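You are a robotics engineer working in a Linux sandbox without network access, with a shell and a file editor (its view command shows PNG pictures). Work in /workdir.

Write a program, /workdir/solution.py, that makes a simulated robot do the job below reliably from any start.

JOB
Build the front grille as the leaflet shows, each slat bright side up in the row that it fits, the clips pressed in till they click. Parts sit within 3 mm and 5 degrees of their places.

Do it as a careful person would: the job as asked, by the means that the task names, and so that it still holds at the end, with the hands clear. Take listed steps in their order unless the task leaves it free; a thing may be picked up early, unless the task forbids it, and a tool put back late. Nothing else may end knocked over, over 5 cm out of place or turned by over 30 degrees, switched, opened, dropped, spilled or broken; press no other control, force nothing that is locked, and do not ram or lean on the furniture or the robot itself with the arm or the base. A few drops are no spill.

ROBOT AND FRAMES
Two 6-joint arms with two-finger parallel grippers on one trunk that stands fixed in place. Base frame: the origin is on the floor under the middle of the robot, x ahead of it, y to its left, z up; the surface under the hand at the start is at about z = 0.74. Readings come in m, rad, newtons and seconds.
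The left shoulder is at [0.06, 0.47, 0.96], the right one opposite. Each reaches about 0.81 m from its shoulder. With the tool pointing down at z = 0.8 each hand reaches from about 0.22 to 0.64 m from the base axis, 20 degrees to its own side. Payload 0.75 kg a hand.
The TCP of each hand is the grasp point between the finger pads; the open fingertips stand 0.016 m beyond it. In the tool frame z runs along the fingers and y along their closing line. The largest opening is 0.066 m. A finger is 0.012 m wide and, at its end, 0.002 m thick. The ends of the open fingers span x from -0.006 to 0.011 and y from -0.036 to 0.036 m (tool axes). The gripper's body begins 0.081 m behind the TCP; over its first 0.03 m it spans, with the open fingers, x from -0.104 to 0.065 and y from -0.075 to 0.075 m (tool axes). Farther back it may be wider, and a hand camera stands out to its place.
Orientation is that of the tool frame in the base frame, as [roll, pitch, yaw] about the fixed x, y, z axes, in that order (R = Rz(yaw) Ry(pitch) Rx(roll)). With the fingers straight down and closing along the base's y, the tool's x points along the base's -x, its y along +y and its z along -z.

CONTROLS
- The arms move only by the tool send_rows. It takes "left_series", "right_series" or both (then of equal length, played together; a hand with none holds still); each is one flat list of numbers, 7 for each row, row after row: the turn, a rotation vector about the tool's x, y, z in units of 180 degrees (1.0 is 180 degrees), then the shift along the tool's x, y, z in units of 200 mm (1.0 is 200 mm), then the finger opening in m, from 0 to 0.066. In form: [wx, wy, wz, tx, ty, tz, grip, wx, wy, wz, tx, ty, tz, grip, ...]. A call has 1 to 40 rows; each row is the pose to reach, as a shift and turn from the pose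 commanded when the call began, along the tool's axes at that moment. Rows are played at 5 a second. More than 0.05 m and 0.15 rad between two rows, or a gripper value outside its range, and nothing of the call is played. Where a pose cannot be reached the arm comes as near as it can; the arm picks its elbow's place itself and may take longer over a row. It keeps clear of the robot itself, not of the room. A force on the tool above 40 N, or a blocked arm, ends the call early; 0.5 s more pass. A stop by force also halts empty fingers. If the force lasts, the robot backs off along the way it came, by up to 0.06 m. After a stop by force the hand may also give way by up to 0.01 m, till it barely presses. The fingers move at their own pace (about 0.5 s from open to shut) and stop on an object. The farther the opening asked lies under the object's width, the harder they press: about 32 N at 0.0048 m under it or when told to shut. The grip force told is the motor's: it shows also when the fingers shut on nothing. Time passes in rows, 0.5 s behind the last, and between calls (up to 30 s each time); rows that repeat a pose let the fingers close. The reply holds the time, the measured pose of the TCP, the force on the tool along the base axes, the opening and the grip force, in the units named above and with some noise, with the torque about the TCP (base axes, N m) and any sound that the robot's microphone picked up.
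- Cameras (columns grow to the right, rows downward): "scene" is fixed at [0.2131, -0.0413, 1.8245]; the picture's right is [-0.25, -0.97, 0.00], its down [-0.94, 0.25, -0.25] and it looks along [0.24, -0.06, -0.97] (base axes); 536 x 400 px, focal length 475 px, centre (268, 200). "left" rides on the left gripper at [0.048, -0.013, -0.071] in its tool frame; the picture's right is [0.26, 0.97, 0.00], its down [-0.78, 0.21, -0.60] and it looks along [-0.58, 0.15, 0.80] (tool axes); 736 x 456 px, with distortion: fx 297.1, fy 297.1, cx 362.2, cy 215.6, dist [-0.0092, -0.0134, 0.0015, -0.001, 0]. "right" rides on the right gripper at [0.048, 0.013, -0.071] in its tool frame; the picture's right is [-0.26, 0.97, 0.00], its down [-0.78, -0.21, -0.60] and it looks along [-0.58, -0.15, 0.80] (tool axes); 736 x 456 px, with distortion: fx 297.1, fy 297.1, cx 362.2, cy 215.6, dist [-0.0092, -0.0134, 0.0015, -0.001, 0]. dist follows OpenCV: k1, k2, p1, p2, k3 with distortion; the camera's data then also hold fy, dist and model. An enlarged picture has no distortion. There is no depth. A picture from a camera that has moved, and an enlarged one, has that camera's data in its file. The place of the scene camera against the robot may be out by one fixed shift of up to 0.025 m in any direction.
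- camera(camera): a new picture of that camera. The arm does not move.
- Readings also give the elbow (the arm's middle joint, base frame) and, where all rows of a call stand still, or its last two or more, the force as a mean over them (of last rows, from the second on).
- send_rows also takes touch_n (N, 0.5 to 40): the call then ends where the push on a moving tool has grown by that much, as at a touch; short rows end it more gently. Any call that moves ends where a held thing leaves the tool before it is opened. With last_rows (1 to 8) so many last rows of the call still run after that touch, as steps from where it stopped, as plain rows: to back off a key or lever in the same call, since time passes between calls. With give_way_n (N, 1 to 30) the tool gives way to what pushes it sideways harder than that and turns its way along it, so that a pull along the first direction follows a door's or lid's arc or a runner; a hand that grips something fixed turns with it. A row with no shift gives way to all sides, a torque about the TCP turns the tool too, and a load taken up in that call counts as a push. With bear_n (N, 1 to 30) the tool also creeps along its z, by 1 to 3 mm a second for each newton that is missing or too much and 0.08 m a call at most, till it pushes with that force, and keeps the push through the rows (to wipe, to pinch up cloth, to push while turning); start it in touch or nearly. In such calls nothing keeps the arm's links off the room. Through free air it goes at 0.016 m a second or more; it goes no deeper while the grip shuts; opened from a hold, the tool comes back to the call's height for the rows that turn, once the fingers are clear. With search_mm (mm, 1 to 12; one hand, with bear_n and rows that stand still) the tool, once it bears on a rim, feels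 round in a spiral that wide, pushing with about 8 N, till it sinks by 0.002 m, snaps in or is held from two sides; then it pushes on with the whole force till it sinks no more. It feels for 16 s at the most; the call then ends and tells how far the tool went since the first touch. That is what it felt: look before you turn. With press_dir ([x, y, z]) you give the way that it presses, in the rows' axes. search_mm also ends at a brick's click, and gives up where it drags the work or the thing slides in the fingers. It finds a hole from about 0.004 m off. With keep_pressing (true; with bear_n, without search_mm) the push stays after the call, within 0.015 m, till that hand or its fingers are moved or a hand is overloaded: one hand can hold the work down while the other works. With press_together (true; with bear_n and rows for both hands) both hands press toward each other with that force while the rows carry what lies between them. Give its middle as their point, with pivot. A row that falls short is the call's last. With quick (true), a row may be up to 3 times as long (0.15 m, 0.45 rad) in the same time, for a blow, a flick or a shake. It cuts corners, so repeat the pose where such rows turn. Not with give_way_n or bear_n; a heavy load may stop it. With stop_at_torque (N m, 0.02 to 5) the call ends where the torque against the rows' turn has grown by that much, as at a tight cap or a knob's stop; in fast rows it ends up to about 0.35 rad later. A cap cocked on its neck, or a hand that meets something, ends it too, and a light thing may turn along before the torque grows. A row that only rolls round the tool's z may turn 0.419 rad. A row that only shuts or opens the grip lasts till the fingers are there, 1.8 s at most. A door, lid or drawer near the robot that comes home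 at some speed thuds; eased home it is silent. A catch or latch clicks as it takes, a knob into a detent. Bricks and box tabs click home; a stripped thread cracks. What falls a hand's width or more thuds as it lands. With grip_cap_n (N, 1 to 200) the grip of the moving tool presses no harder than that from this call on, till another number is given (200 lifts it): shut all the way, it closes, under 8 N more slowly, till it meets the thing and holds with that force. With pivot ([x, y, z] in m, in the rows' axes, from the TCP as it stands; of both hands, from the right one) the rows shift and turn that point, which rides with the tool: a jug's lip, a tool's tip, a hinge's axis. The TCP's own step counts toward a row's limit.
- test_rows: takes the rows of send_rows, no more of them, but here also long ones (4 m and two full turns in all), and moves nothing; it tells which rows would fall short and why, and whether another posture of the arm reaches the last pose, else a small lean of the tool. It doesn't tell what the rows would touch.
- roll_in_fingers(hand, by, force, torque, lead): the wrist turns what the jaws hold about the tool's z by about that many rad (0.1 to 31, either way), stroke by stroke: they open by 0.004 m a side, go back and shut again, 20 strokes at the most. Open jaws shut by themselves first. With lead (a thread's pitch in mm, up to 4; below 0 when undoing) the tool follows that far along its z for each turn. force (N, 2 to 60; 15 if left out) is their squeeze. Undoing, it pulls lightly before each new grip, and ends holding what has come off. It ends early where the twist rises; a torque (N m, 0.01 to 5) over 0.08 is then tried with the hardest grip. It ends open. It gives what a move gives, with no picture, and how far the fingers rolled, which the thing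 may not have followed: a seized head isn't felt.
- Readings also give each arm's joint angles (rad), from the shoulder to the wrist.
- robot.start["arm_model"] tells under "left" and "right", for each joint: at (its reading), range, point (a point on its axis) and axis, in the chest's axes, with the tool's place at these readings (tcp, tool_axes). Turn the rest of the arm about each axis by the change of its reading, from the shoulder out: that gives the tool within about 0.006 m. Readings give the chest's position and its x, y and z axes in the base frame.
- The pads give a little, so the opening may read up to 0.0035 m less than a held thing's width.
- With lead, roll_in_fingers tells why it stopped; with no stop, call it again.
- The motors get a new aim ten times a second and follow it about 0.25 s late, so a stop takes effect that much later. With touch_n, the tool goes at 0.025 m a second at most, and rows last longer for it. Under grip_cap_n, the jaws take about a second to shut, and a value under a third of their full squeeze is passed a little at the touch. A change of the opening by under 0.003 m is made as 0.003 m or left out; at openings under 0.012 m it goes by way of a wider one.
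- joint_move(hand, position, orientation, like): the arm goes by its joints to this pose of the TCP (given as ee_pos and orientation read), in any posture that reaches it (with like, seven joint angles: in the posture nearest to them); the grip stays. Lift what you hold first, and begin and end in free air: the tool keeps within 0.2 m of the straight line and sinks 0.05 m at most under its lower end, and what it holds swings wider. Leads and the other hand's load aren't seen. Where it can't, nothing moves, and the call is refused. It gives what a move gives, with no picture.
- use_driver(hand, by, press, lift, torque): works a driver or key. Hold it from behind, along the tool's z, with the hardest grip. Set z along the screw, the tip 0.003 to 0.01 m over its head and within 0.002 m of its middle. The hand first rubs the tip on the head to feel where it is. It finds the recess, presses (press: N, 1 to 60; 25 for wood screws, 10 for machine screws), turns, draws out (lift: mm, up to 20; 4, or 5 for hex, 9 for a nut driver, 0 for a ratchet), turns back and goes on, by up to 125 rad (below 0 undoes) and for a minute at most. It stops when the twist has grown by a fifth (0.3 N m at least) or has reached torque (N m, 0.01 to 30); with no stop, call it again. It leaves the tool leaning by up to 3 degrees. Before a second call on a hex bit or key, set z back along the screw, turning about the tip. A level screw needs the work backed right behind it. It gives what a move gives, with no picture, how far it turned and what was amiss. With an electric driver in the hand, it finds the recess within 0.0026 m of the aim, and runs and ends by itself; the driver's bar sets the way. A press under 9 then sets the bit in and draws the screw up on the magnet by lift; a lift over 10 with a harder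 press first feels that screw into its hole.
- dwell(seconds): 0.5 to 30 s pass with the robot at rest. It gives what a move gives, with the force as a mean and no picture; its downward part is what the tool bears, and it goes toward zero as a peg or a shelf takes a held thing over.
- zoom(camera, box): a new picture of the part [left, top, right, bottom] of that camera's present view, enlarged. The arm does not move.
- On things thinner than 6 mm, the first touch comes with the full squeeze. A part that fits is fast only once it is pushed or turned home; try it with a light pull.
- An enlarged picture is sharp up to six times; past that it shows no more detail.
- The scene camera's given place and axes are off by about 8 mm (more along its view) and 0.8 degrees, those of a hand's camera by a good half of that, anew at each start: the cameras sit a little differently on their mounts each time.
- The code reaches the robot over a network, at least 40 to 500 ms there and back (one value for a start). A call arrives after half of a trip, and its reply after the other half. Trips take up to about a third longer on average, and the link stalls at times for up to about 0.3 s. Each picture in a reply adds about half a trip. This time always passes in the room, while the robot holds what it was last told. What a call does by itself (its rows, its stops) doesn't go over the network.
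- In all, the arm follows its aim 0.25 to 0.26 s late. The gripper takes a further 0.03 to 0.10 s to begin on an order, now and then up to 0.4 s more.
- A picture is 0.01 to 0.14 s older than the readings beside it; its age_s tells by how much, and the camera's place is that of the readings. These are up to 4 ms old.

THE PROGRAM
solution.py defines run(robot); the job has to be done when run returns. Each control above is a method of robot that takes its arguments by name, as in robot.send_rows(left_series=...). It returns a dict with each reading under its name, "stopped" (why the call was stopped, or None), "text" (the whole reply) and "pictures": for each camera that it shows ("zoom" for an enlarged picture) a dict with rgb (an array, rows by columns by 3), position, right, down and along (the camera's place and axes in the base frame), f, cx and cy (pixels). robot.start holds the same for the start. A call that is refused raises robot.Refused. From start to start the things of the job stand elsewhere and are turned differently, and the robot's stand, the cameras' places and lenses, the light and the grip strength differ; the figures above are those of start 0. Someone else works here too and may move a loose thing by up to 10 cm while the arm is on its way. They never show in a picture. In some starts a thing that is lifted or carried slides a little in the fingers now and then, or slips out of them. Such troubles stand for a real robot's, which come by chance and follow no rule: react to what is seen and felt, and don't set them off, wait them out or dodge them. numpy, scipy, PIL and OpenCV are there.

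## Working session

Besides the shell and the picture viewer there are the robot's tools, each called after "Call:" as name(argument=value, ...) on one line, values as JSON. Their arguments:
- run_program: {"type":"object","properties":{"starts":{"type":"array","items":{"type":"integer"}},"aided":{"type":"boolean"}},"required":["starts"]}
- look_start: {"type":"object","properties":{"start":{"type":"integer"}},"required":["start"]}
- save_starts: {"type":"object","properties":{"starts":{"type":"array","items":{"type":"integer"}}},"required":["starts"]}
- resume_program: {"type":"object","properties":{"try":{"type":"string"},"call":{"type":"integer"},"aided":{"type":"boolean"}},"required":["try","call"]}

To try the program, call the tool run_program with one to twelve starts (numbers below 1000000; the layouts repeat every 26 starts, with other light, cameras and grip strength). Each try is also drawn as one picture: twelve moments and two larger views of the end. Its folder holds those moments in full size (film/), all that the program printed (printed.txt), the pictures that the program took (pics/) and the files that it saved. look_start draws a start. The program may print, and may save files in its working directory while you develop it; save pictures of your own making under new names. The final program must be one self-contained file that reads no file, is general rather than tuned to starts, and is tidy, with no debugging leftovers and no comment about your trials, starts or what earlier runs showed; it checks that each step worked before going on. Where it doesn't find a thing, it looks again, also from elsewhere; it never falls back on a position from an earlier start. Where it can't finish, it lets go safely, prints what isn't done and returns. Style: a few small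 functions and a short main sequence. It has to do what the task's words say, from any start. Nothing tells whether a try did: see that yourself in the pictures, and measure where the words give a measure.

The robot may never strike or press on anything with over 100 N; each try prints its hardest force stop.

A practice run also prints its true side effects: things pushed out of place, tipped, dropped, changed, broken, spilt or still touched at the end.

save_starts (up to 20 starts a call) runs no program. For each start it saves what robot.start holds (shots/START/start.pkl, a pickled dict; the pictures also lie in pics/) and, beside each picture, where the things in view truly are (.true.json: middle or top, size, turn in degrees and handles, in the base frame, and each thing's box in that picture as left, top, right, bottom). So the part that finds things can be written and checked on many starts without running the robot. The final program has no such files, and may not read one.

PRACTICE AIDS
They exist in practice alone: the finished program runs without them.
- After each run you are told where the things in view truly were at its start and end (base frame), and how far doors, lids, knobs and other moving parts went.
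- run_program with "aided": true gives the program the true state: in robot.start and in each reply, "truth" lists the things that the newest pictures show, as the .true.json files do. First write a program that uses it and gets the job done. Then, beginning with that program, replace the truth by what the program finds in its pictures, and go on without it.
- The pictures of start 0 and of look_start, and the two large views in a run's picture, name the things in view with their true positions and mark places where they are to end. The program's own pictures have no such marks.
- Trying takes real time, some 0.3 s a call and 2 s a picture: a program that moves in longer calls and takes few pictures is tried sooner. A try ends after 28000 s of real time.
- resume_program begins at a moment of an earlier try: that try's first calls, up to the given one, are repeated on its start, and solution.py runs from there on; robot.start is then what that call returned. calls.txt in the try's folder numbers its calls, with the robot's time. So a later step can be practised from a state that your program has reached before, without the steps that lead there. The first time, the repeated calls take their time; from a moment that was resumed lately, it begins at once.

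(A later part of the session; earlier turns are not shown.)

```bash
cd /workdir && cat src/c_arm.py src/d_calibrate.py
```

```text
# ---------------------------------------------------------------- arms

UPPER_ARM, FOREARM, HAND = np.array([0.05955, 0, 0.3]), 0.3, 0.199744
LOW = np.array([-2.0, -1.7, 0.5, -2.9, 0.25, -2.95])
HIGH = np.array([2.0, 1.2, 2.3, 2.9, 1.9, 2.95])
DOWN = turned(Y, 180)
OPEN = 0.066
FINGER = np.array([[15.7, -1.5, 8.3, 2.2], [-10, -10.7, 13.5, 13.3],
                   [-30, -18, 22, 24], [-81, -30, 36, 42]]) / 1000


def finger_solids(width):
    """Each finger as convex pieces between its cross-sections (z, x from, x to, thickness)."""
    rings = [[[x, width / 2 + y, z] for x in (near, far) for y in (0, thick)] for z, near, far, thick in FINGER]
    return [np.array(a + b) * [1, side, 1] for a, b in zip(rings, rings[1:]) for side in (1, -1)]


def forward(shoulder, q):
    T = pose(shoulder, q[0] * Z) @ pose(turn=q[1] * Y) @ pose(UPPER_ARM, (q[2] - np.pi / 2) * Y)
    T = T @ pose(FOREARM * X, q[3] * X) @ pose(turn=q[4] * Y) @ pose(turn=q[5] * X)
    return T @ pose(HAND * X, np.pi / 2 * Y)


def inverse(shoulder, T):
    """Joint angles with the elbow up and the wrist bent down; None if out of reach."""
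    x, y, z = T[:3, 3] - HAND * T[:3, 2] - shoulder
    upper, span, kink = norm(UPPER_ARM), norm([x, y, z]), np.arctan2(UPPER_ARM[0], UPPER_ARM[2])
    if not 0.1 < span < upper + FOREARM - 1e-5:
        return None
    lift = np.arccos((upper ** 2 + span ** 2 - FOREARM ** 2) / (2 * upper * span))
    bend = np.arccos((upper ** 2 + FOREARM ** 2 - span ** 2) / (2 * upper * FOREARM))
    q = [np.arctan2(y, x), np.arctan2(np.hypot(x, y), z) - lift - kink, np.pi - bend + kink]
    M = pose(turn=(np.pi / 2 - q[1] - q[2]) * Y) @ pose(turn=-q[0] * Z) @ T
    wrist = [np.arctan2(M[1, 2], -M[2, 2]), np.arccos(M[0, 2]), np.arctan2(M[0, 1], -M[0, 0])]
    return np.array(q + wrist)


class Arm:
    """One arm. Poses are true ones; joint angles are those that the motors read."""

    def __init__(self, robot, side):
        self.robot, self.side = robot, side
        self.shoulder = np.array([0.06, 0.47 if side == "left" else -0.47, 0.96])
        self.base, self.offsets, self.tip = np.eye(4), np.zeros(6), np.eye(4)
        self.clicks = 0
        self.take(robot.start)
        self.given_mount = inv(self.read) @ camera_pose(robot.start["pictures"][side])
        self.mount = self.given_mount
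        self.grip, self.load, self.held = OPEN, None, None
        self.way, self.error = np.zeros(6), np.zeros(6)
        self.parked = np.array([1.07 * np.sign(self.shoulder[1]), -0.1, 1.6, 0, 1.5, 0])
        self.aim, self.goal, self.lost = None, self.q, True

    def take(self, reply):
        self.reply = reply
        turn = Rotation.from_euler("xyz", reply[self.side + "_orientation"]).as_rotvec()
        self.read = pose(reply[self.side + "_ee_pos"], turn)
        self.q = inverse(self.shoulder, self.read)
        self.width = reply[self.side + "_grip_width"]
        self.clicks += "snap" in str(reply.get("heard"))

    def tool(self, q=None):
        return self.base @ forward(self.shoulder, (self.q if q is None else q) + self.offsets) @ self.tip

    def solve(self, T):
        q = inverse(self.shoulder, inv(self.base) @ T @ inv(self.tip))
        if q is None:
            return None
        q = q - self.offsets
        return q if (q > LOW).all() and (q < HIGH).all() else None

    def command(self, q):
        """The pose to command so that sag and friction leave the joints at q."""
        reach = norm((forward(self.shoulder, q)[:3, 3] - self.shoulder)[:2])
        sag = np.array([0, 0.038, 0.019, 0, 0.004, 0]) * reach
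        friction = np.array([0.005, 0.026 * reach, 0.007, 0.002, 0.003, 0.004])
        return forward(self.shoulder, q - sag + friction * self.way - self.error)

    def jump(self, q):
        """Goes to q by the joints, which also makes the commanded pose known."""
        self.way, self.error = np.zeros(6), np.zeros(6)
        aim, mirror = self.command(q), -1 if self.side == "left" else 1
        self.take(self.robot.joint_move(
            hand=self.side, position=aim[:3, 3].tolist(),
            orientation=Rotation.from_matrix(aim[:3, :3]).as_euler("xyz").tolist(),
            like=(np.insert(q, 2, 0) * [mirror, 1, 1, 1, mirror, 1, mirror]).tolist()))
        self.aim, self.goal, self.lost = aim, q, False

    def send(self, aims, **options):
        """Plays commanded poses; tells whether all of them were played."""
        rows, last = [], self.aim
        for aim in aims:
            step = step_to(last, aim)
            count = int(max(norm(step[:3]) / 0.048, norm(step[3:]) / 0.145)) + 1
            rows += [stepped(last, step * (k + 1) / count) for k in range(count)]
            last = aim
        for first in range(0, len(rows), 40):
            moves = [inv(self.aim) @ row for row in rows[first:first + 40]]
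            series = [[*turn_of(move) / np.pi, *move[:3, 3] / 0.2, self.grip] for move in moves]
            self.take(self.robot.send_rows(**{self.side + "_series": np.ravel(series).tolist()},
                                           **options))
            self.aim = self.aim @ moves[-1]
            if self.reply["stopped"]:
                self.aim, self.goal, self.lost = self.read, self.q, True
                return False
        return True

    def follow(self, path, rest=None, **options):
        aims = []
        for q in path:
            self.way = np.clip(self.way + (q - self.goal) / 0.002, -1, 1)
            self.goal = q
            aims.append(self.command(q))
        if rest is not None:
            aims.append(aims[-1])
            self.way = rest
        return self.send(aims + [self.command(self.goal)], **options)

    def swing(self, a, b, pace=0.04):
        """Rows of joint angles from a to b that start and end gently."""
        probes = [self.tool(a + (b - a) * t) for t in np.linspace(0, 1, 9)]
        steps = np.array([step_to(A, B) for A, B in zip(probes, probes[1:])])
        size = np.maximum(norm(steps[:, :3], axis=1), 0.3 * norm(steps[:, 3:], axis=1)).max()
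        count = int(8 * size / pace) + 1
        shares = np.cumsum([0.5] + [1] * (count - 1) + [0.5]) / count
        return [a + (b - a) * share for share in shares]

    def line(self, A, B, pace):
        """Rows of joint angles for a straight move; None if part of it is out of reach."""
        step = step_to(A, B)
        count = int(max(norm(step[:3]), 0.2 * norm(step[3:])) / pace) + 1
        path = [self.solve(stepped(A, step * (k + 1) / count)) for k in range(count)]
        return None if any(q is None for q in path) else path

    def slide(self, T, pace=0.006, **options):
        path = self.line(self.tool(self.goal), T, pace)
        if path is None:
            raise Trouble("a straight move is out of reach")
        return self.follow(path, **options)

    def settle(self, T, onward, tolerance=0.0007):
        """Comes to rest at T with each joint's friction taken up toward the pose onward."""
        q, beyond = self.solve(T), self.solve(onward)
        if q is None or beyond is None:
            raise Trouble("a pose is out of reach")
        run_up = np.sign(beyond - q) * [0.010, 0.016, 0.012, 0.012, 0.012, 0.016]
        for attempt in range(7):
            self.follow([q - run_up * share for share in (1, 1, 0.7, 0.4, 0.15, 0)], np.clip((beyond - q) / 0.008, -1, 1))
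            miss = step_to(self.tool(), T)
            self.error += (self.q - q) * (1 if attempt == 0 else 0.5)
            if norm(miss[:2]) + 0.1 * abs(miss[5]) < tolerance * (1 + attempt / 6) and abs(miss[2]) < 2 * tolerance:
                break
        LOG('settle', attempt, mm(miss))

    def make_good(self):
        """Takes up what the last move fell short by; returns what is still missing."""
        error = self.error
        for _ in range(3):
            miss = step_to(self.tool(), self.tool(self.goal))[:3]
            if norm(miss) < 0.0012:
                break
            self.error = self.error + 0.7 * (self.q - self.goal)
            self.follow([self.goal])
        self.error = error
        LOG('make good', mm(miss), mm(step_to(self.tool(), self.tool(self.goal))[:3]))
        return norm(step_to(self.tool(), self.tool(self.goal))[:3])

    def set_grip(self, width, **options):
        self.grip = width
        return self.send([self.aim] * 2, **options)

    def look(self, window=None):
        if window is None:
            picture = self.robot.camera(camera=self.side)["pictures"][self.side]
        else:
            picture = self.robot.zoom(camera=self.side, box=list(window))["pictures"]["zoom"]
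        q = inverse(self.shoulder, camera_pose(picture) @ inv(self.given_mount))
        view = View(picture, self.tool(q) @ self.mount)
        view.q, view.width = q, self.width
        return view


# ---------------------------------------------------------------- calibration

FRAME_OUTLINE = np.array([[191.5, 99.5], [-191.5, 99.5], [-148, -99.5], [148, -99.5]]) / 1000
FRAME_HEIGHT, FLOOR = 0.029, 0.004
CELL = np.array([0.009715, 0.00865])
FIRST_CELL = -CELL / [2, 3]
GAZE = pose(turn=-0.26 * Y)


def frame_edges(view, T):
    return silhouette(view, T, [prism(FRAME_OUTLINE, 0, FRAME_HEIGHT)])


def nearest_cell(points):
    """The honeycomb's lattice vectors nearest to the given ones."""
    row = np.round(points[..., 1] / CELL[1])
    column = np.round(points[..., 0] / CELL[0] - row / 2) + row / 2
    return np.stack([column, row], axis=-1) * CELL


def find_cells(view, frame, threshold):
    """The middles of the honeycomb's cells in the frame's axes, as the view's pose has them."""
    pixel, half, corner = 0.0005, 12, np.array([-0.2, -0.12])
    patch = grid([-half * pixel] * 2, [(half + 0.5) * pixel] * 2, 0, pixel)[..., :2]
    sides = np.abs((patch - nearest_cell(patch)) @ circle(1, 6).T).max(axis=2)
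    cell = cv2.GaussianBlur(np.float32(np.clip((sides - 0.0039) / pixel, 0, 1)), (0, 0), 1.2)
    floor = view.sample(np.log(view.light + 8), view.project(apply(frame, grid(corner, -corner, FLOOR, pixel))))
    score = cv2.matchTemplate(cv2.GaussianBlur(np.nan_to_num(floor), (0, 0), 0.7), cell, cv2.TM_CCOEFF_NORMED)
    peaks = (score == cv2.dilate(score, np.ones((11, 11)))) & (score > threshold) & (score < 0.999)
    v, u = np.array(np.nonzero(peaks[1:-1, 1:-1])) + 1
    before, after = np.c_[score[v, u - 1], score[v - 1, u]], np.c_[score[v, u + 1], score[v + 1, u]]
    fine = 0.5 * (after - before) / (2 * score[v, u, None] - before - after + 1e-9)
    return corner + (np.c_[u, v] + fine + half) * pixel


def link_cells(cells):
    """The largest patch of neighbouring cells, and where each lies in an exact lattice."""
    steps = nearest_cell(circle(CELL[0], 6))
    gaps, neighbours = cKDTree(cells).query(cells[:, None] + steps)
    best, left = {}, set(range(len(cells)))
    while len(left) > len(best):
        queue = [left.pop()]
        patch = {queue[0]: np.zeros(2)}
        for i in queue:
            for step, gap, j in zip(steps, gaps[i], neighbours[i]):
                if gap < 0.0022 and j in left:
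                    left.remove(j)
                    queue.append(j)
                    patch[j] = patch[i] + step
        best = max(best, patch, key=len)
    seen, exact = cells[list(best)], np.array(list(best.values()))
    return seen, exact + nearest_cell((seen - exact).mean(axis=0) - FIRST_CELL) + FIRST_CELL


def aim_by_honeycomb(view, frame):
    """Corrects the view's pose, up to whole cells; tells whether that worked."""
    def on_floor(cells):
        return apply(frame, np.insert(cells, 2, FLOOR, axis=1))

    def misses(step):
        view.T = stepped(start, step)
        return (view.project(on_floor(exact)) - pixels).ravel()

    for threshold in (0.45, 0.65, 0.7):
        cells = find_cells(view, frame, threshold)
        if len(cells) < 50:
            return False
        seen, exact = link_cells(cells)
        start, pixels = view.T, view.project(on_floor(seen))
        step = least_squares(misses, np.zeros(6), loss="soft_l1", f_scale=0.3, x_scale=0.01).x
        miss = np.median(np.abs(misses(step)))
    return len(seen) >= 50 and miss < 0.15


def fit_arm(arm, views, level_weight):
    """Fits the joint offsets, the base and the camera's mount to the measured camera poses."""
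    spread = np.r_[[0.1] * 6, 0.03, 0.03, 0.01, 0.02, 0.02, 0.04, [0.02] * 6]
    weights = np.r_[level_weight, level_weight, 1, 0.25, 0.25, 0.25] / 0.0002

    def misses(x):
        offsets, base, step = (x * spread).reshape(3, 6)
        arm.offsets, arm.mount = offsets, stepped(arm.given_mount, step)
        arm.base = stepped(pose(arm.shoulder), base) @ pose(-arm.shoulder)
        return np.array([step_to(arm.tool(view.q) @ arm.mount, view.T) * weights for view in views])

    x = least_squares(lambda x: np.r_[misses(x).ravel(), x], np.zeros(18), loss="soft_l1", f_scale=2).x
    return np.abs(misses(x)).max(axis=1)


def finger_edges(view, _):
    """The straight edges of both fingertips that the hand's camera sees against the table."""
    corners = np.array([[7.5, 0, 15.7], [-1.5, 0, 15.7], [-17.8, 4.5, -30], [13.5, 13.25, -10], [8.3, 2.1, 15.7]])
    a = corners / 1000 + (view.width / 2 - 0.0001) * Y
    b = a * [1, -1, 1]
    return [*a[[1, 2, 4]], *b[[0, 1, 3]]], [*a[[0, 1, 3]], *b[[1, 2, 4]]]


def viewpoints(arm, frame, count, rng):
    """Well spread arm postures from which the hand's camera sees the honeycomb."""
    postures = []
    for _ in range(1500):
        tilt, spin = rng.uniform(-0.65, 0.65, 2), rng.uniform(-np.pi, np.pi)
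        middle = apply(frame, [rng.uniform(-0.05, 0.05), 0, 0])
        gaze = pose(middle, [*tilt, 0]) @ pose(rng.uniform(0.2, 0.28) * Z, spin * Z) @ DOWN
        T = gaze @ inv(GAZE) @ pose(-arm.mount[:3, 3])
        q = arm.solve(T)
        if q is not None and norm(tilt) < 0.65 and abs(q[5]) < 2.4 and 0.29 < T[0, 3] < 0.55 and T[2, 3] > TABLE + 0.11:
            postures.append(q)
    if len(postures) < count:
        raise Trouble(f"the {arm.side} hand cannot look at the frame")
    postures = np.array(postures)
    scaled = postures / postures.std(axis=0)
    chosen = [0]
    while len(chosen) < count:
        chosen.append(cKDTree(scaled[chosen]).query(scaled)[0].argmax())
    return sorted(postures[chosen], key=lambda q: q[5])


def count_cells(arm, views, frame):
    """Shifts the views by whole cells till they agree with each other and with the frame's outline."""
    def contrast(shift):
        T, total = pose(frame[:3, :2] @ shift) @ frame, 0
        for view, (points, ways) in zip(views, outlines):
            rise = find_edges(view, view.light, apply(T, points), ways @ T[:3, :3].T, 1)[2]
            total += np.clip(rise - 15, 0, 25).sum()
        return total

    misses = [step_to(view.T, arm.tool(view.q) @ arm.mount)[:3] @ frame[:3, :2] for view in views]
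    for view, miss in zip(views, misses):
        view.T = pose(frame[:3, :2] @ nearest_cell(miss - misses[0] + nearest_cell(misses[0]))) @ view.T
    outlines = [along(*frame_edges(view, frame), 0.01) for view in views]
    shifts = np.unique(nearest_cell(grid([-0.06] * 2, [0.06] * 2, 0, 0.004)).reshape(-1, 2), axis=0)
    shift = max(shifts, key=contrast)
    for view in views:
        view.T = pose(-frame[:3, :2] @ shift) @ view.T


def watch_honeycomb(arm, frame):
    """Views of the honeycomb from many postures, each with its camera's pose worked out."""
    views = []
    for q in viewpoints(arm, frame, 11, np.random.default_rng(0)):
        arm.follow(arm.swing(arm.goal, q) + [q])
        view = arm.look()
        if aim_by_honeycomb(view, frame):
            views.append(view)
    return views


def calibrate(arm, views, frame):
    """Makes the true pose of the arm's camera known against the frame."""
    fit_arm(arm, views, 0)
    for view in views:
        view.hide(view.T @ inv(arm.mount), finger_solids(view.width))
    count_cells(arm, views, frame)
    misses = fit_arm(arm, views, 1)
    LOG('calibrated', arm.side, len(views), misses.round(1))
    return np.median(misses) < 4


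def find_fingers(arm):
    """Makes the fingers' true place known against the hand's camera."""
    spot = pose([0.42, 1.3 * arm.shoulder[1], TABLE + 0.14]) @ DOWN
    arm.follow(arm.swing(arm.goal, arm.solve(spot)))
    views = []
    for width in (0.04, OPEN):
        arm.set_grip(width)
        views.append(arm.look((184, 90, 552, 318)))
        views[-1].T = arm.mount
    fingers, share = fit_outline(np.eye(4), views, finger_edges, lambda view: view.light,
                                 [0.001] * 3 + [0.004, 0.004, 0.05], (20, 8, 3, 3), 0.001)
    LOG('fingers', round(share, 2), mm(step_to(np.eye(4), fingers)))
    if share > 0.5:
        arm.tip, arm.mount = fingers, inv(fingers) @ arm.mount
```

```bash
cd /workdir && cat src/e_parts.py src/f_bench.py src/g_plan.py
```

```text
# ---------------------------------------------------------------- finding things

SLAT_LENGTHS = [0.330, 0.318, 0.306, 0.294, 0.282]
SURROUND_OUTER = np.array([[186, 95], [-186, 95], [-145, -95], [145, -95]]) / 1000
SURROUND_INNER = np.array([[155, 75], [-155, 75], [-123, -75], [123, -75]]) / 1000
SURROUND_HEIGHT = 0.015
RAILS = [np.r_[SURROUND_OUTER[[k - 1, k]], SURROUND_INNER[[k, k - 1]]] for k in range(4)]
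CLIP_SOLIDS = [prism(circle(0.009), 0, 0.01), prism(circle(0.003, 8), -0.026, 0)]
POSTS = 0.055 * np.outer([-1.5, -0.5, 0.5, 1.5], X)
STAND_SOLIDS = [prism(rectangle(0.103, 0.024), 0, 0.005)] + [prism(rectangle(0.0083, 0.0083), 0, 0.034) + p for p in POSTS]
REST_BARS = [rectangle(0.007, 0.095) + [x, 0] for x in (-0.085, 0.085)]
LEAFLET_SOLID = np.array([[x, y, z] for x, z in ((0, 0), (0.193, 0), (0.096, 0.265)) for y in (-0.21, 0.21)])


def spot(view, image, height, cell, polygons, yaws, area=AREA):
    """The score and the pose on the table of the best match for a shape at this height."""
    score, T = next(best_matches(view, image, area, TABLE + height, cell, polygons, yaws, 0.012))
    return score, raised(T, -height)


def spot_frame(view, spread):
    _, T = spot(view, greyness(view), FRAME_HEIGHT / 2, 0.004, [FRAME_OUTLINE], range(0, 360, 3))
    return fit_outline(T, [view], frame_edges, lambda view: view.warmth + view.light / 2, spread, (14, 6, 3, 3))


def spot_stand(view):
    image = np.clip(4 * yellowness(view) - 1.6, 0, 1)
    score, T = spot(view, image, 0.005, 0.002, [STAND_SOLIDS[0][:4, :2]], range(0, 180, 3))
    return score, fit_outline(T, [view], lambda view, T: silhouette(view, T, STAND_SOLIDS), lambda view: -view.warmth,
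                              [0.003, 0.003, 0, 0, 0, 0.03], (5, 3, 2), 0.002)[0]


def spot_rest(view):
    image = np.clip(np.nan_to_num(view.warmth) / usual(view, view.warmth) - 1, 0, 0.3) / 0.3
    return spot(view, image * (yellowness(view) < 0.55), 0.012, 0.002, REST_BARS, range(0, 180, 3))


def spot_leaflet(view):
    return spot(view, greyness(view), 0, 0.004, [rectangle(0.012, 0.21) + [0.012, 0]], range(-36, 37, 2),
                np.array([[0.6, -0.7], [0.86, 0.7]]))


def spot_surround(view):
    return spot(view, narrow(view, greyness(view), 0.07), SURROUND_HEIGHT, 0.004, RAILS, range(0, 360, 3))


def spot_slats(view, area=AREA):
    """Rough poses and lengths of the grey bars in a view."""
    image, steps, found = narrow(view, greyness(view), 0.05), np.arange(-0.25, 0.25, 0.001), []
    for score, T in best_matches(view, image, area, TABLE + 0.024, 0.002, [rectangle(0.13, 0.004)],
                                 np.arange(0, 180, 1.5), 0.012):
        if score < 0.4:
            return found
        lines = apply(T, np.outer(steps, X) + 0.003 * np.outer([-1, 0, 1], Y)[:, None])
        bare = steps[~(view.sample(image, view.project(lines)).max(axis=0) > 0.5)]
        start, end = bare[bare < 0].max(initial=-1), bare[bare >= 0].min(initial=1)
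        if 0.2 < end - start < 0.4:
            found.append((T @ pose((start + end) / 2 * X), end - start))


def spot_clips(view):
    """Rough places of small black things, the likeliest first."""
    image = narrow(view, np.nan_to_num(blackness(view), nan=1), 0.04)
    matches = best_matches(view, image, AREA, TABLE + 0.02, 0.002, [circle(0.007)], [0], 0.014)
    return [T[:3, 3] for score, T in itertools.islice(matches, 6) if score > 0.45]


def slat_end(view, T, width):
    """The end of a bar that runs along T's x axis, and how well it stands out."""
    def mean(x, y, long, wide):
        blurred = cv2.blur(colour, (round(long / cell) | 1, round(wide / cell) | 1))
        return np.roll(blurred, (-round(y / cell), -round(x / cell)), (0, 1))[margin:-margin, margin:-margin]

    cell, margin = 0.0004, 34
    spots = apply(T, grid([0.1, -0.02], [0.2, 0.02], 0, cell))
    colour = view.sample(np.dstack([0.4 * view.light, view.warmth]), view.project(spots))
    colour = np.where(np.isnan(colour), np.nan_to_num(colour).mean(axis=(0, 1)), colour)
    inside = mean(-0.007, 0, 0.01, width - 0.001)
    left, right = (norm(inside - mean(-0.007, side * (width / 2 + 0.0012), 0.01, 0.002), axis=2) for side in (1, -1))
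    edge = norm(mean(-0.0008, 0, 0.0012, width - 0.002) - mean(0.0008, 0, 0.0012, width - 0.002), axis=2)
    score = np.cbrt(left * right * edge)
    return spots[margin:-margin, margin:-margin].reshape(-1, 3)[score.argmax()], score.max()


def measure_slat(views, T):
    """The pose and the nominal length of the slat whose top is near T; None if the views show none."""
    def shine(across):
        line = apply(T, np.outer(np.linspace(-0.1, 0.1, 20), X) + across * Y)
        return np.median([view.sample(view.light, view.project(line)[None]) for view in views])

    for _ in range(2):
        found = {width: [[slat_end(view, T @ turned(Z, way), width) for view in views] for way in (180, 0)]
                 for width in (0.01, 0.016)}
        scores = {width: np.array([[score for _, score in end] for end in ends]) for width, ends in found.items()}
        width = max(scores, key=lambda width: scores[width].sum())
        start, end = (triangulate(views, [point for point, _ in end]) for end in found[width])
        T, seen = axes_along((start + end) / 2, end - start), norm(end - start) + 0.004
    length = min(SLAT_LENGTHS, key=lambda length: abs(length - seen))
    eye = np.mean([view.T[:3, 3] for view in views], axis=0)
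    roll = 0 if width == 0.01 else 90 * np.sign(shine(-0.006) - shine(0.006))
    LOG('slat', mm(seen), roll, round(shine(0)), scores[0.01].round().ravel(), scores[0.016].round().ravel(), mm(T[2, 3] - TABLE), mm(T[2, 0]))
    if abs(seen - length) > 0.004 or scores[width].min() < 5:
        return None
    T[:3, 3] = eye + (T[:3, 3] - eye) * length / seen
    return T @ pose((width - 0.026) / 2 * Z) @ turned(X, roll), length


def surround_edges(*_):
    outer, inner = (np.insert(corners, 2, SURROUND_HEIGHT, axis=1) for corners in (SURROUND_OUTER[::-1], SURROUND_INNER))
    return np.r_[outer, inner], np.r_[np.roll(outer, -1, axis=0), np.roll(inner, -1, axis=0)]


def clip_edges(view, T):
    return silhouette(view, T, [CLIP_SOLIDS[0], CLIP_SOLIDS[1] * [1, 1, 0.8] - 0.005 * Z])


def measure_clips(views, near):
    """The poses of the clips around a point, the nearest first."""
    def black(points, radius):
        sizes = [1 + int(2 * radius * view.f / norm(view.T[:3, 3] - near)) for view in views]
        shades = np.nan_to_num([view.sample(cv2.blur(image, (size, size)), view.project(points))
                                for view, image, size in zip(views, images, sizes)])
        return (shades.min(axis=0) + shades.mean(axis=0)) / 2

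    images = [np.nan_to_num(blackness(view), nan=0.4) for view in views]
    spots = np.vstack([grid(near[:2] - 0.045, near[:2] + 0.045, TABLE + z, 0.0015) for z in np.arange(0.008, 0.044, 0.002)])
    scores, clips = black(spots, 0.007), []
    while scores.max() > 0.6:
        head = spots.reshape(-1, 3)[scores.argmax()]
        guess, tilt = pose(head - 0.005 * Z), 0.01
        if head[2] < TABLE + 0.028:
            guesses = [pose(head) @ turned(Z, yaw) @ turned(Y, 80) @ pose(-0.005 * Z) for yaw in range(0, 360, 5)]
            shanks = np.array([apply(T, np.outer(np.linspace(-0.024, -0.004, 9), Z)) for T in guesses])
            guess, tilt = guesses[black(shanks, 0.002).mean(axis=1).argmax()], 0.15
        T, share = fit_outline(guess, views, clip_edges if tilt > 0.1 else lambda view, T: silhouette(view, T, CLIP_SOLIDS[:1]),
                               lambda view: view.rgb[..., 0], [0.003, 0.003, 0.003, tilt, tilt, 0], (8, 4, 3, 3), 0.0015)
        LOG('clip', round(scores.max(), 2), round(share, 2), mm(T[:3, 3] - [0, 0, TABLE]), T[:3, 2].round(2))
        if share > 0.5:
            clips.append(axes_along(T[:3, 3], -T[:3, 2]) @ turned(Y, -90) if tilt > 0.1 else pose(T[:3, 3]))
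        scores[norm(spots[..., :2] - head[:2], axis=-1) < 0.016] = 0
    return sorted(clips, key=lambda T: norm(T[:2, 3] - near[:2]))
# ---------------------------------------------------------------- moving about

LIFT = 0.07
FRAME_BODY = Body([prism(FRAME_OUTLINE, 0, FRAME_HEIGHT)])
TABLE_TOP = Body([box([-1, -2, 0], [2, 2, TABLE])])
PLATFORM = Body([box([-1, -2, 0], [0.19, 2, 0.9])])
SLAT_GAZES = [pose(-0.055 * Y), pose(0.055 * Y)]
WIDE_GAZES = [pose(-0.04 * X) @ turned(Y, -8), pose(0.04 * X) @ turned(Y, 8)]
CLIP_GAZES = [turned([*way, 0], 15) for way in circle(1, 3)]


@functools.lru_cache(maxsize=None)
def hand_body(width):
    return Body(finger_solids(width) + [box([-0.104, -0.075, -0.2], [0.065, 0.075, -0.08]),
                                        box([0.028, -0.035, -0.08], [0.07, 0.035, -0.066])])


def carried(arm, T):
    """The hand at T and what it holds, each with its pose."""
    return [(hand_body(round(arm.width, 3)), T)] + ([(arm.load.body, T @ arm.held)] if arm.load else [])


def gaps(bodies, things):
    return np.array([min(gap(*body, *thing) for body in bodies) for thing in things])


class Bench:
    """Both arms, the cameras, and the things on the table, each a body with its pose."""

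    def __init__(self, robot):
        self.robot, self.things = robot, {}
        self.arms = [Arm(robot, side) for side in ("left", "right")]
        self.scene_pose = camera_pose(robot.start["pictures"]["scene"])
        self.frame = None
        for arm in self.arms:
            arm.jump(arm.parked)

    def other(self, arm):
        return self.arms[arm is self.arms[0]]

    def walls(self):
        """What a hand in transit has to keep clear of: everything low counts as a raised table."""
        leaflet = [self.things["leaflet"]] if "leaflet" in self.things else []
        return [(TABLE_TOP, pose(0.04 * Z)), (PLATFORM, np.eye(4))] + leaflet

    def travel(self, arm, q):
        """Takes the arm to q, by a higher and nearer way where the straight one is not free."""
        if arm.lost:
            arm.jump(arm.goal)
        things, ends = self.walls() + carried(self.other(arm), self.other(arm).tool()), [arm.tool(arm.goal), arm.tool(q)]
        needed = np.min([gaps(carried(arm, T), things) for T in ends], axis=0).clip(max=0.025) - 0.002
        best = -0.012, None
        for rise, back in ((0, 0), (0.04, 0.01), (0.08, 0.04), (0.14, 0.02), (0.06, 0.1), (0.14, 0.1), (0.2, 0.15)):
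            vias = [arm.solve(pose(rise * Z + back * unit((arm.shoulder - T[:3, 3]) * [1, 1, 0])) @ T) for T in ends]
            stops = [arm.goal] + [via for via in vias if via is not None and rise] + [q]
            path = [row for a, b in zip(stops, stops[1:]) for row in arm.swing(a, b)]
            spare = min((gaps(carried(arm, arm.tool(row)), things) - needed).min() for row in path)
            best = max(best, (spare, path), key=lambda option: option[0])
            if spare >= 0:
                break
        if rise: LOG('travel', arm.side, rise, back, round(best[0], 4))
        if best[1] is None:
            raise Trouble(f"there is no free way for the {arm.side} arm")
        if not arm.follow(best[1]):
            raise Trouble(f"the {arm.side} arm was stopped: {arm.reply['stopped']}")

    def park(self, *arms):
        for arm in arms:
            if norm(arm.goal - arm.parked) > 0.01:
                self.travel(arm, arm.parked)

    def look_at(self, point, spins, distance, shifts):
        """Views of a point from above, one for each shift of the gaze; the hand leans if it must."""
        arms = sorted((arm for arm in self.arms if not arm.load), key=lambda arm: norm(arm.shoulder - point))
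        for lean, arm in itertools.product(np.arange(0, 0.8, 0.1), arms):
            tilt, options = lean * unit(np.cross(point - arm.shoulder, Z)), []
            for spin in spins:
                gazes = [pose(point, tilt) @ pose(turn=spin * Z) @ shift @ pose(distance * Z) @ DOWN for shift in shifts]
                path = [arm.solve(gaze @ inv(GAZE) @ pose(-arm.mount[:3, 3])) for gaze in gazes]
                if all(q is not None for q in path):
                    options.append(path)
            for path in sorted(options, key=lambda path: abs(path[0][5] - arm.goal[5])):
                if gaps([(hand_body(OPEN), arm.tool(q)) for q in path], self.walls()).min() > 0.012:
                    return self.look_along(arm, path)
        LOG('cannot look at', point)
        return []

    def look_along(self, arm, path):
        self.park(self.other(arm))
        arm.grip, views = OPEN, []
        for q in path:
            self.travel(arm, q)
            arm.send([arm.aim])
            views.append(arm.look())
            views[-1].hide(views[-1].T @ inv(arm.mount), finger_solids(arm.width))
        return views

    def look_across(self, T, distance, shifts):
        """Views in which T's x axis runs across the picture."""
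        return self.look_at(T[:3, 3], yaw_of(T) + np.array([1, -1]) * np.pi / 2, distance, shifts)

    def overview(self):
        """The scene camera's whole view, put together from four enlarged quarters."""
        self.park(*self.arms)
        height, width = (size // 2 for size in self.robot.start["pictures"]["scene"]["rgb"].shape[:2])
        quarters = [self.robot.zoom(camera="scene", box=[x, y, x + width, y + height])["pictures"]["zoom"]
                    for y in (0, height) for x in (0, width)]
        a, b, c, d = (quarter["rgb"] for quarter in quarters)
        return View(dict(quarters[0], rgb=np.vstack([np.hstack([a, b]), np.hstack([c, d])])), self.scene_pose)

    def sightings(self):
        """The scene camera's view and then, for as long as more are asked for, the hands' views."""
        view = self.overview()
        self.note_things(view)
        for y in (None, 0, 0.15, -0.15, 0.3, -0.3, 0.45, -0.45, 0.6, -0.6):
            for view in [view] if y is None else self.look_across(pose([0.48, y, TABLE]), 0.33, [np.eye(4)]):
                view.hide(self.frame, FRAME_BODY.solids, 1)
                yield view

    def note_things(self, view):
        """Notes where the larger things stand that a hand may meet."""
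        frame, share = spot_frame(view, [0.01, 0.01, 0, 0, 0, 0.05])
        if share > 0.5 and norm(step_to(self.frame, frame) * [1, 1, 0, 0, 0, 0.15]) > 0.005:
            LOG('frame moved', mm(step_to(self.frame, frame)))
            self.frame = frame
        found = {"stand": (spot_stand(view), STAND_SOLIDS), "leaflet": (spot_leaflet(view), [LEAFLET_SOLID]),
                 "rest": (spot_rest(view), [prism(bar, 0, 0.012) for bar in REST_BARS])}
        LOG('things', round(share, 2), mm(step_to(self.frame, frame)[[0, 1, 5]]), {k: round(v[0][0], 2) for k, v in found.items()})
        self.things = {name: (Body(solids), T) for name, ((score, T), solids) in found.items() if score > 0.25}

    def set_up(self):
        """Ties the scene camera and both arms to the frame."""
        for _ in range(3):
            scene = self.overview()
            seen, _ = spot_frame(scene, [0.01, 0.01, 0.03, 0.01, 0.01, 0.05])
            self.frame = frame = pose([*seen[:2, 3], TABLE], yaw_of(seen) * Z)
            self.scene_pose = scene.T = frame @ inv(seen) @ scene.T
            self.note_things(scene)
            views = []
            for arm in self.arms:
                views.append(watch_honeycomb(arm, frame))
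                self.park(arm)
            self.note_things(self.overview())
            if self.frame is frame and all(len(v) >= 7 and calibrate(arm, v, frame) for arm, v in zip(self.arms, views)):
                for arm in self.arms:
                    find_fingers(arm)
                return
            self.arms = [Arm(self.robot, arm.side) for arm in self.arms]
            for arm in self.arms:
                arm.jump(arm.parked)
        raise Trouble("the arms could not be calibrated on the frame")
# ---------------------------------------------------------------- planning grasps

TIP = np.array([0.0034, 0, 0.0157])
Grasp = collections.namedtuple("Grasp", "pose width cost")
Hold = collections.namedtuple("Hold", "arm grasp twin opening cost")


class Part:
    """A kind of part: its body, its grasps, and the turns after which it looks the same."""

    def __init__(self, solids, spins, entry, taps):
        self.body, self.grasps = Body(solids), []
        self.twins = [turned(Z, spin) for spin in spins]
        self.entry, self.taps = entry, np.insert(taps, 2, 0, axis=1) / 1000

    def add_grasps(self, spot, width, beyond, leans, cost):
        """Grasps that close along the spot's y axis, the fingertips reaching beyond it."""
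        for lean in sorted({*leans, *np.negative(leans)}):
            self.grasps.append(Grasp(spot @ turned(Y, lean) @ DOWN @ pose(beyond * Z - TIP), width, cost))


def slat_part(length):
    part = Part([box([-length / 2, -0.005, -0.008], [length / 2, 0.005, 0.008])], (0, 180), 0.016,
                [[0, 0], [2, 0], [-2, 0], [4.5, 0], [-4.5, 0], [0, 2], [0, -2], [7, 0], [-7, 0]])
    for x in (0, 0.035, -0.035, 0.07, -0.07):
        part.add_grasps(pose(x * X), 0.01, 0.005, (0, 12, 24, 33), 900 * x * x)
        for roll in (90, -90):
            part.add_grasps(pose(x * X) @ turned(X, roll), 0.016, 0.0028, (0, 12, 24), 900 * x * x)
    return part


def surround_part():
    part = Part([prism(rail, 0, SURROUND_HEIGHT) for rail in RAILS], (0,), 0.005,
                [[0, 0], *circle(1.8, 4), *circle(4, 6), [7, 0], [-7, 0]])
    for x, y, spin in itertools.product((0, 0.035, -0.035), (0.085, -0.085), (0, 180)):
        part.add_grasps(pose([x, y, 0.0095]) @ turned(Z, spin), 0.02, 0.0025, (0, 12, 24, 33), 4000 * x * x)
    return part


def clip_part():
    part = Part(CLIP_SOLIDS, range(0, 360, 15), 0.028, [[0, 0], *circle(2.8, 6), *circle(5.2, 10)])
    part.add_grasps(pose(0.005 * Z), 0.017, 0.003, (0, 12, 24, 33), 0)
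    part.add_grasps(pose(0.005 * Z), 0.017, 0.004, (42, 53, 65, 77, 90, 103, 113), 1)
    part.add_grasps(pose(-0.013 * Z), 0.006, 0.0045, (77, 90, 103, 113), 0)
    part.add_grasps(pose(-0.018 * Z), 0.006, 0.003, (60, 68), 2)
    return part


def tightness(least_gap):
    return (max(0, 0.004 - least_gap) / 0.0015) ** 2


def holds(arms, part, T, things, spares):
    """The best way for each arm to have each grasp on a part that lies at T."""
    found = []
    for arm, grasp in itertools.product(arms, part.grasps):
        options = []
        for twin in part.twins:
            tool = T @ twin @ grasp.pose
            ends = [arm.solve(raised(tool, height)) if tool[2, 2] < -0.7 else None for height in (-0.005, LIFT)]
            if all(q is not None for q in ends):
                strain = 8 * (1 + tool[2, 2]) + 5 * max(0, 0.9 - ends[1][2]) + 0.1 * ends[0][5] ** 2
                options.append((grasp.cost + strain, twin, tool))
        best = Hold(arm, grasp, None, None, 40)
        for cost, twin, tool in sorted(options, key=lambda option: option[0]):
            for spare in spares:
                extra, opening = 400 * (spares[0] - spare), round(grasp.width + spare, 3)
                if cost + extra < best.cost:
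                    least = gaps([(hand_body(opening), tool)], things + [(TABLE_TOP, pose(-0.002 * Z))]).min()
                    best = min(best, Hold(arm, grasp, twin, opening, cost + extra + tightness(least)), key=lambda h: h.cost)
        if best.twin is not None:
            found.append(best)
    return found


def meeting(bench, part, giver, taker):
    """Where one hand can pass the part to the other: the cost, the part's pose and the taker's twin."""
    options = []
    for twin in part.twins:
        a, b = giver.grasp.pose, twin @ taker.grasp.pose
        if -0.75 < a[:3, 2] @ b[:3, 2] < 0.6:
            options.append((2 * abs(a[:3, 1] @ b[:3, 1]), twin, b))
    best = 20, None, None
    for cost, twin, b in sorted(options, key=lambda option: option[0]):
        if cost >= best[0]:
            break
        cost += tightness(gap(hand_body(round(giver.grasp.width + 0.008, 3)), a,
                              hand_body(round(taker.grasp.width + 0.012, 3)), b) - 0.001)
        leftward = unit(b[:3, 2] - a[:3, 2]) * np.sign(giver.arm.shoulder[1])
        middle, up = pose((a[:3, 3] + b[:3, 3]) / 2), -unit(a[:3, 2] + b[:3, 2])
        middle[:3, :3] = np.c_[np.cross(leftward, up), leftward, up]
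        for pitch, roll, x, y in itertools.product((-15, -45), (0, 20, -20), (0.42, 0.48), (0, 0.08, -0.08)):
            T = pose([x, y, TABLE + 0.18]) @ turned(Y, pitch) @ turned(X, roll) @ inv(middle)
            tools = [(arm, T @ tool @ pose(-back * Z)) for arm, tool in ((giver.arm, a), (taker.arm, b)) for back in (0, 0.06)]
            if cost < best[0] and all(arm.solve(tool) is not None for arm, tool in tools):
                if gaps([(part.body, T)] + [(hand_body(0.03), tool) for _, tool in tools], bench.walls()).min() > 0.02:
                    best = cost, T, twin
    return best


def plan(bench, part, takes, puts, chance):
    """The cheapest chain of holds that leads from a take to a put, and the meetings between them."""
    chains = [[take, put] for take in takes for put in puts if take.arm is not put.arm or take.grasp is put.grasp]
    chains += [[take, Hold(bench.other(take.arm), grasp, None, None, grasp.cost), put]
               for take in takes for put in puts if take.arm is put.arm for grasp in part.grasps]
    luck = {id(hold): chance() for hold in takes + puts}
    passes = [[(a, b) for a, b in zip(chain, chain[1:]) if a.arm is not b.arm] for chain in chains]
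    costs = [sum(hold.cost + luck.get(id(hold), 0) for hold in chain) + 8 * len(pairs) for chain, pairs in zip(chains, passes)]
    best, known = (np.inf, None, None), {}
    for k in np.argsort(costs):
        cost, meetings = costs[k], []
        if cost + 1 >= best[0] or len(known) > 400:
            break
        for a, b in passes[k]:
            key = a.arm, id(a.grasp), id(b.grasp)
            if key not in known:
                known[key] = meeting(bench, part, a, b)
            extra, T, twin = known[key]
            if T is None:
                break
            cost += extra
            meetings.append((T, b._replace(twin=twin)))
        else:
            best = min(best, (cost, chains[k], meetings), key=lambda option: option[0])
    return best
```

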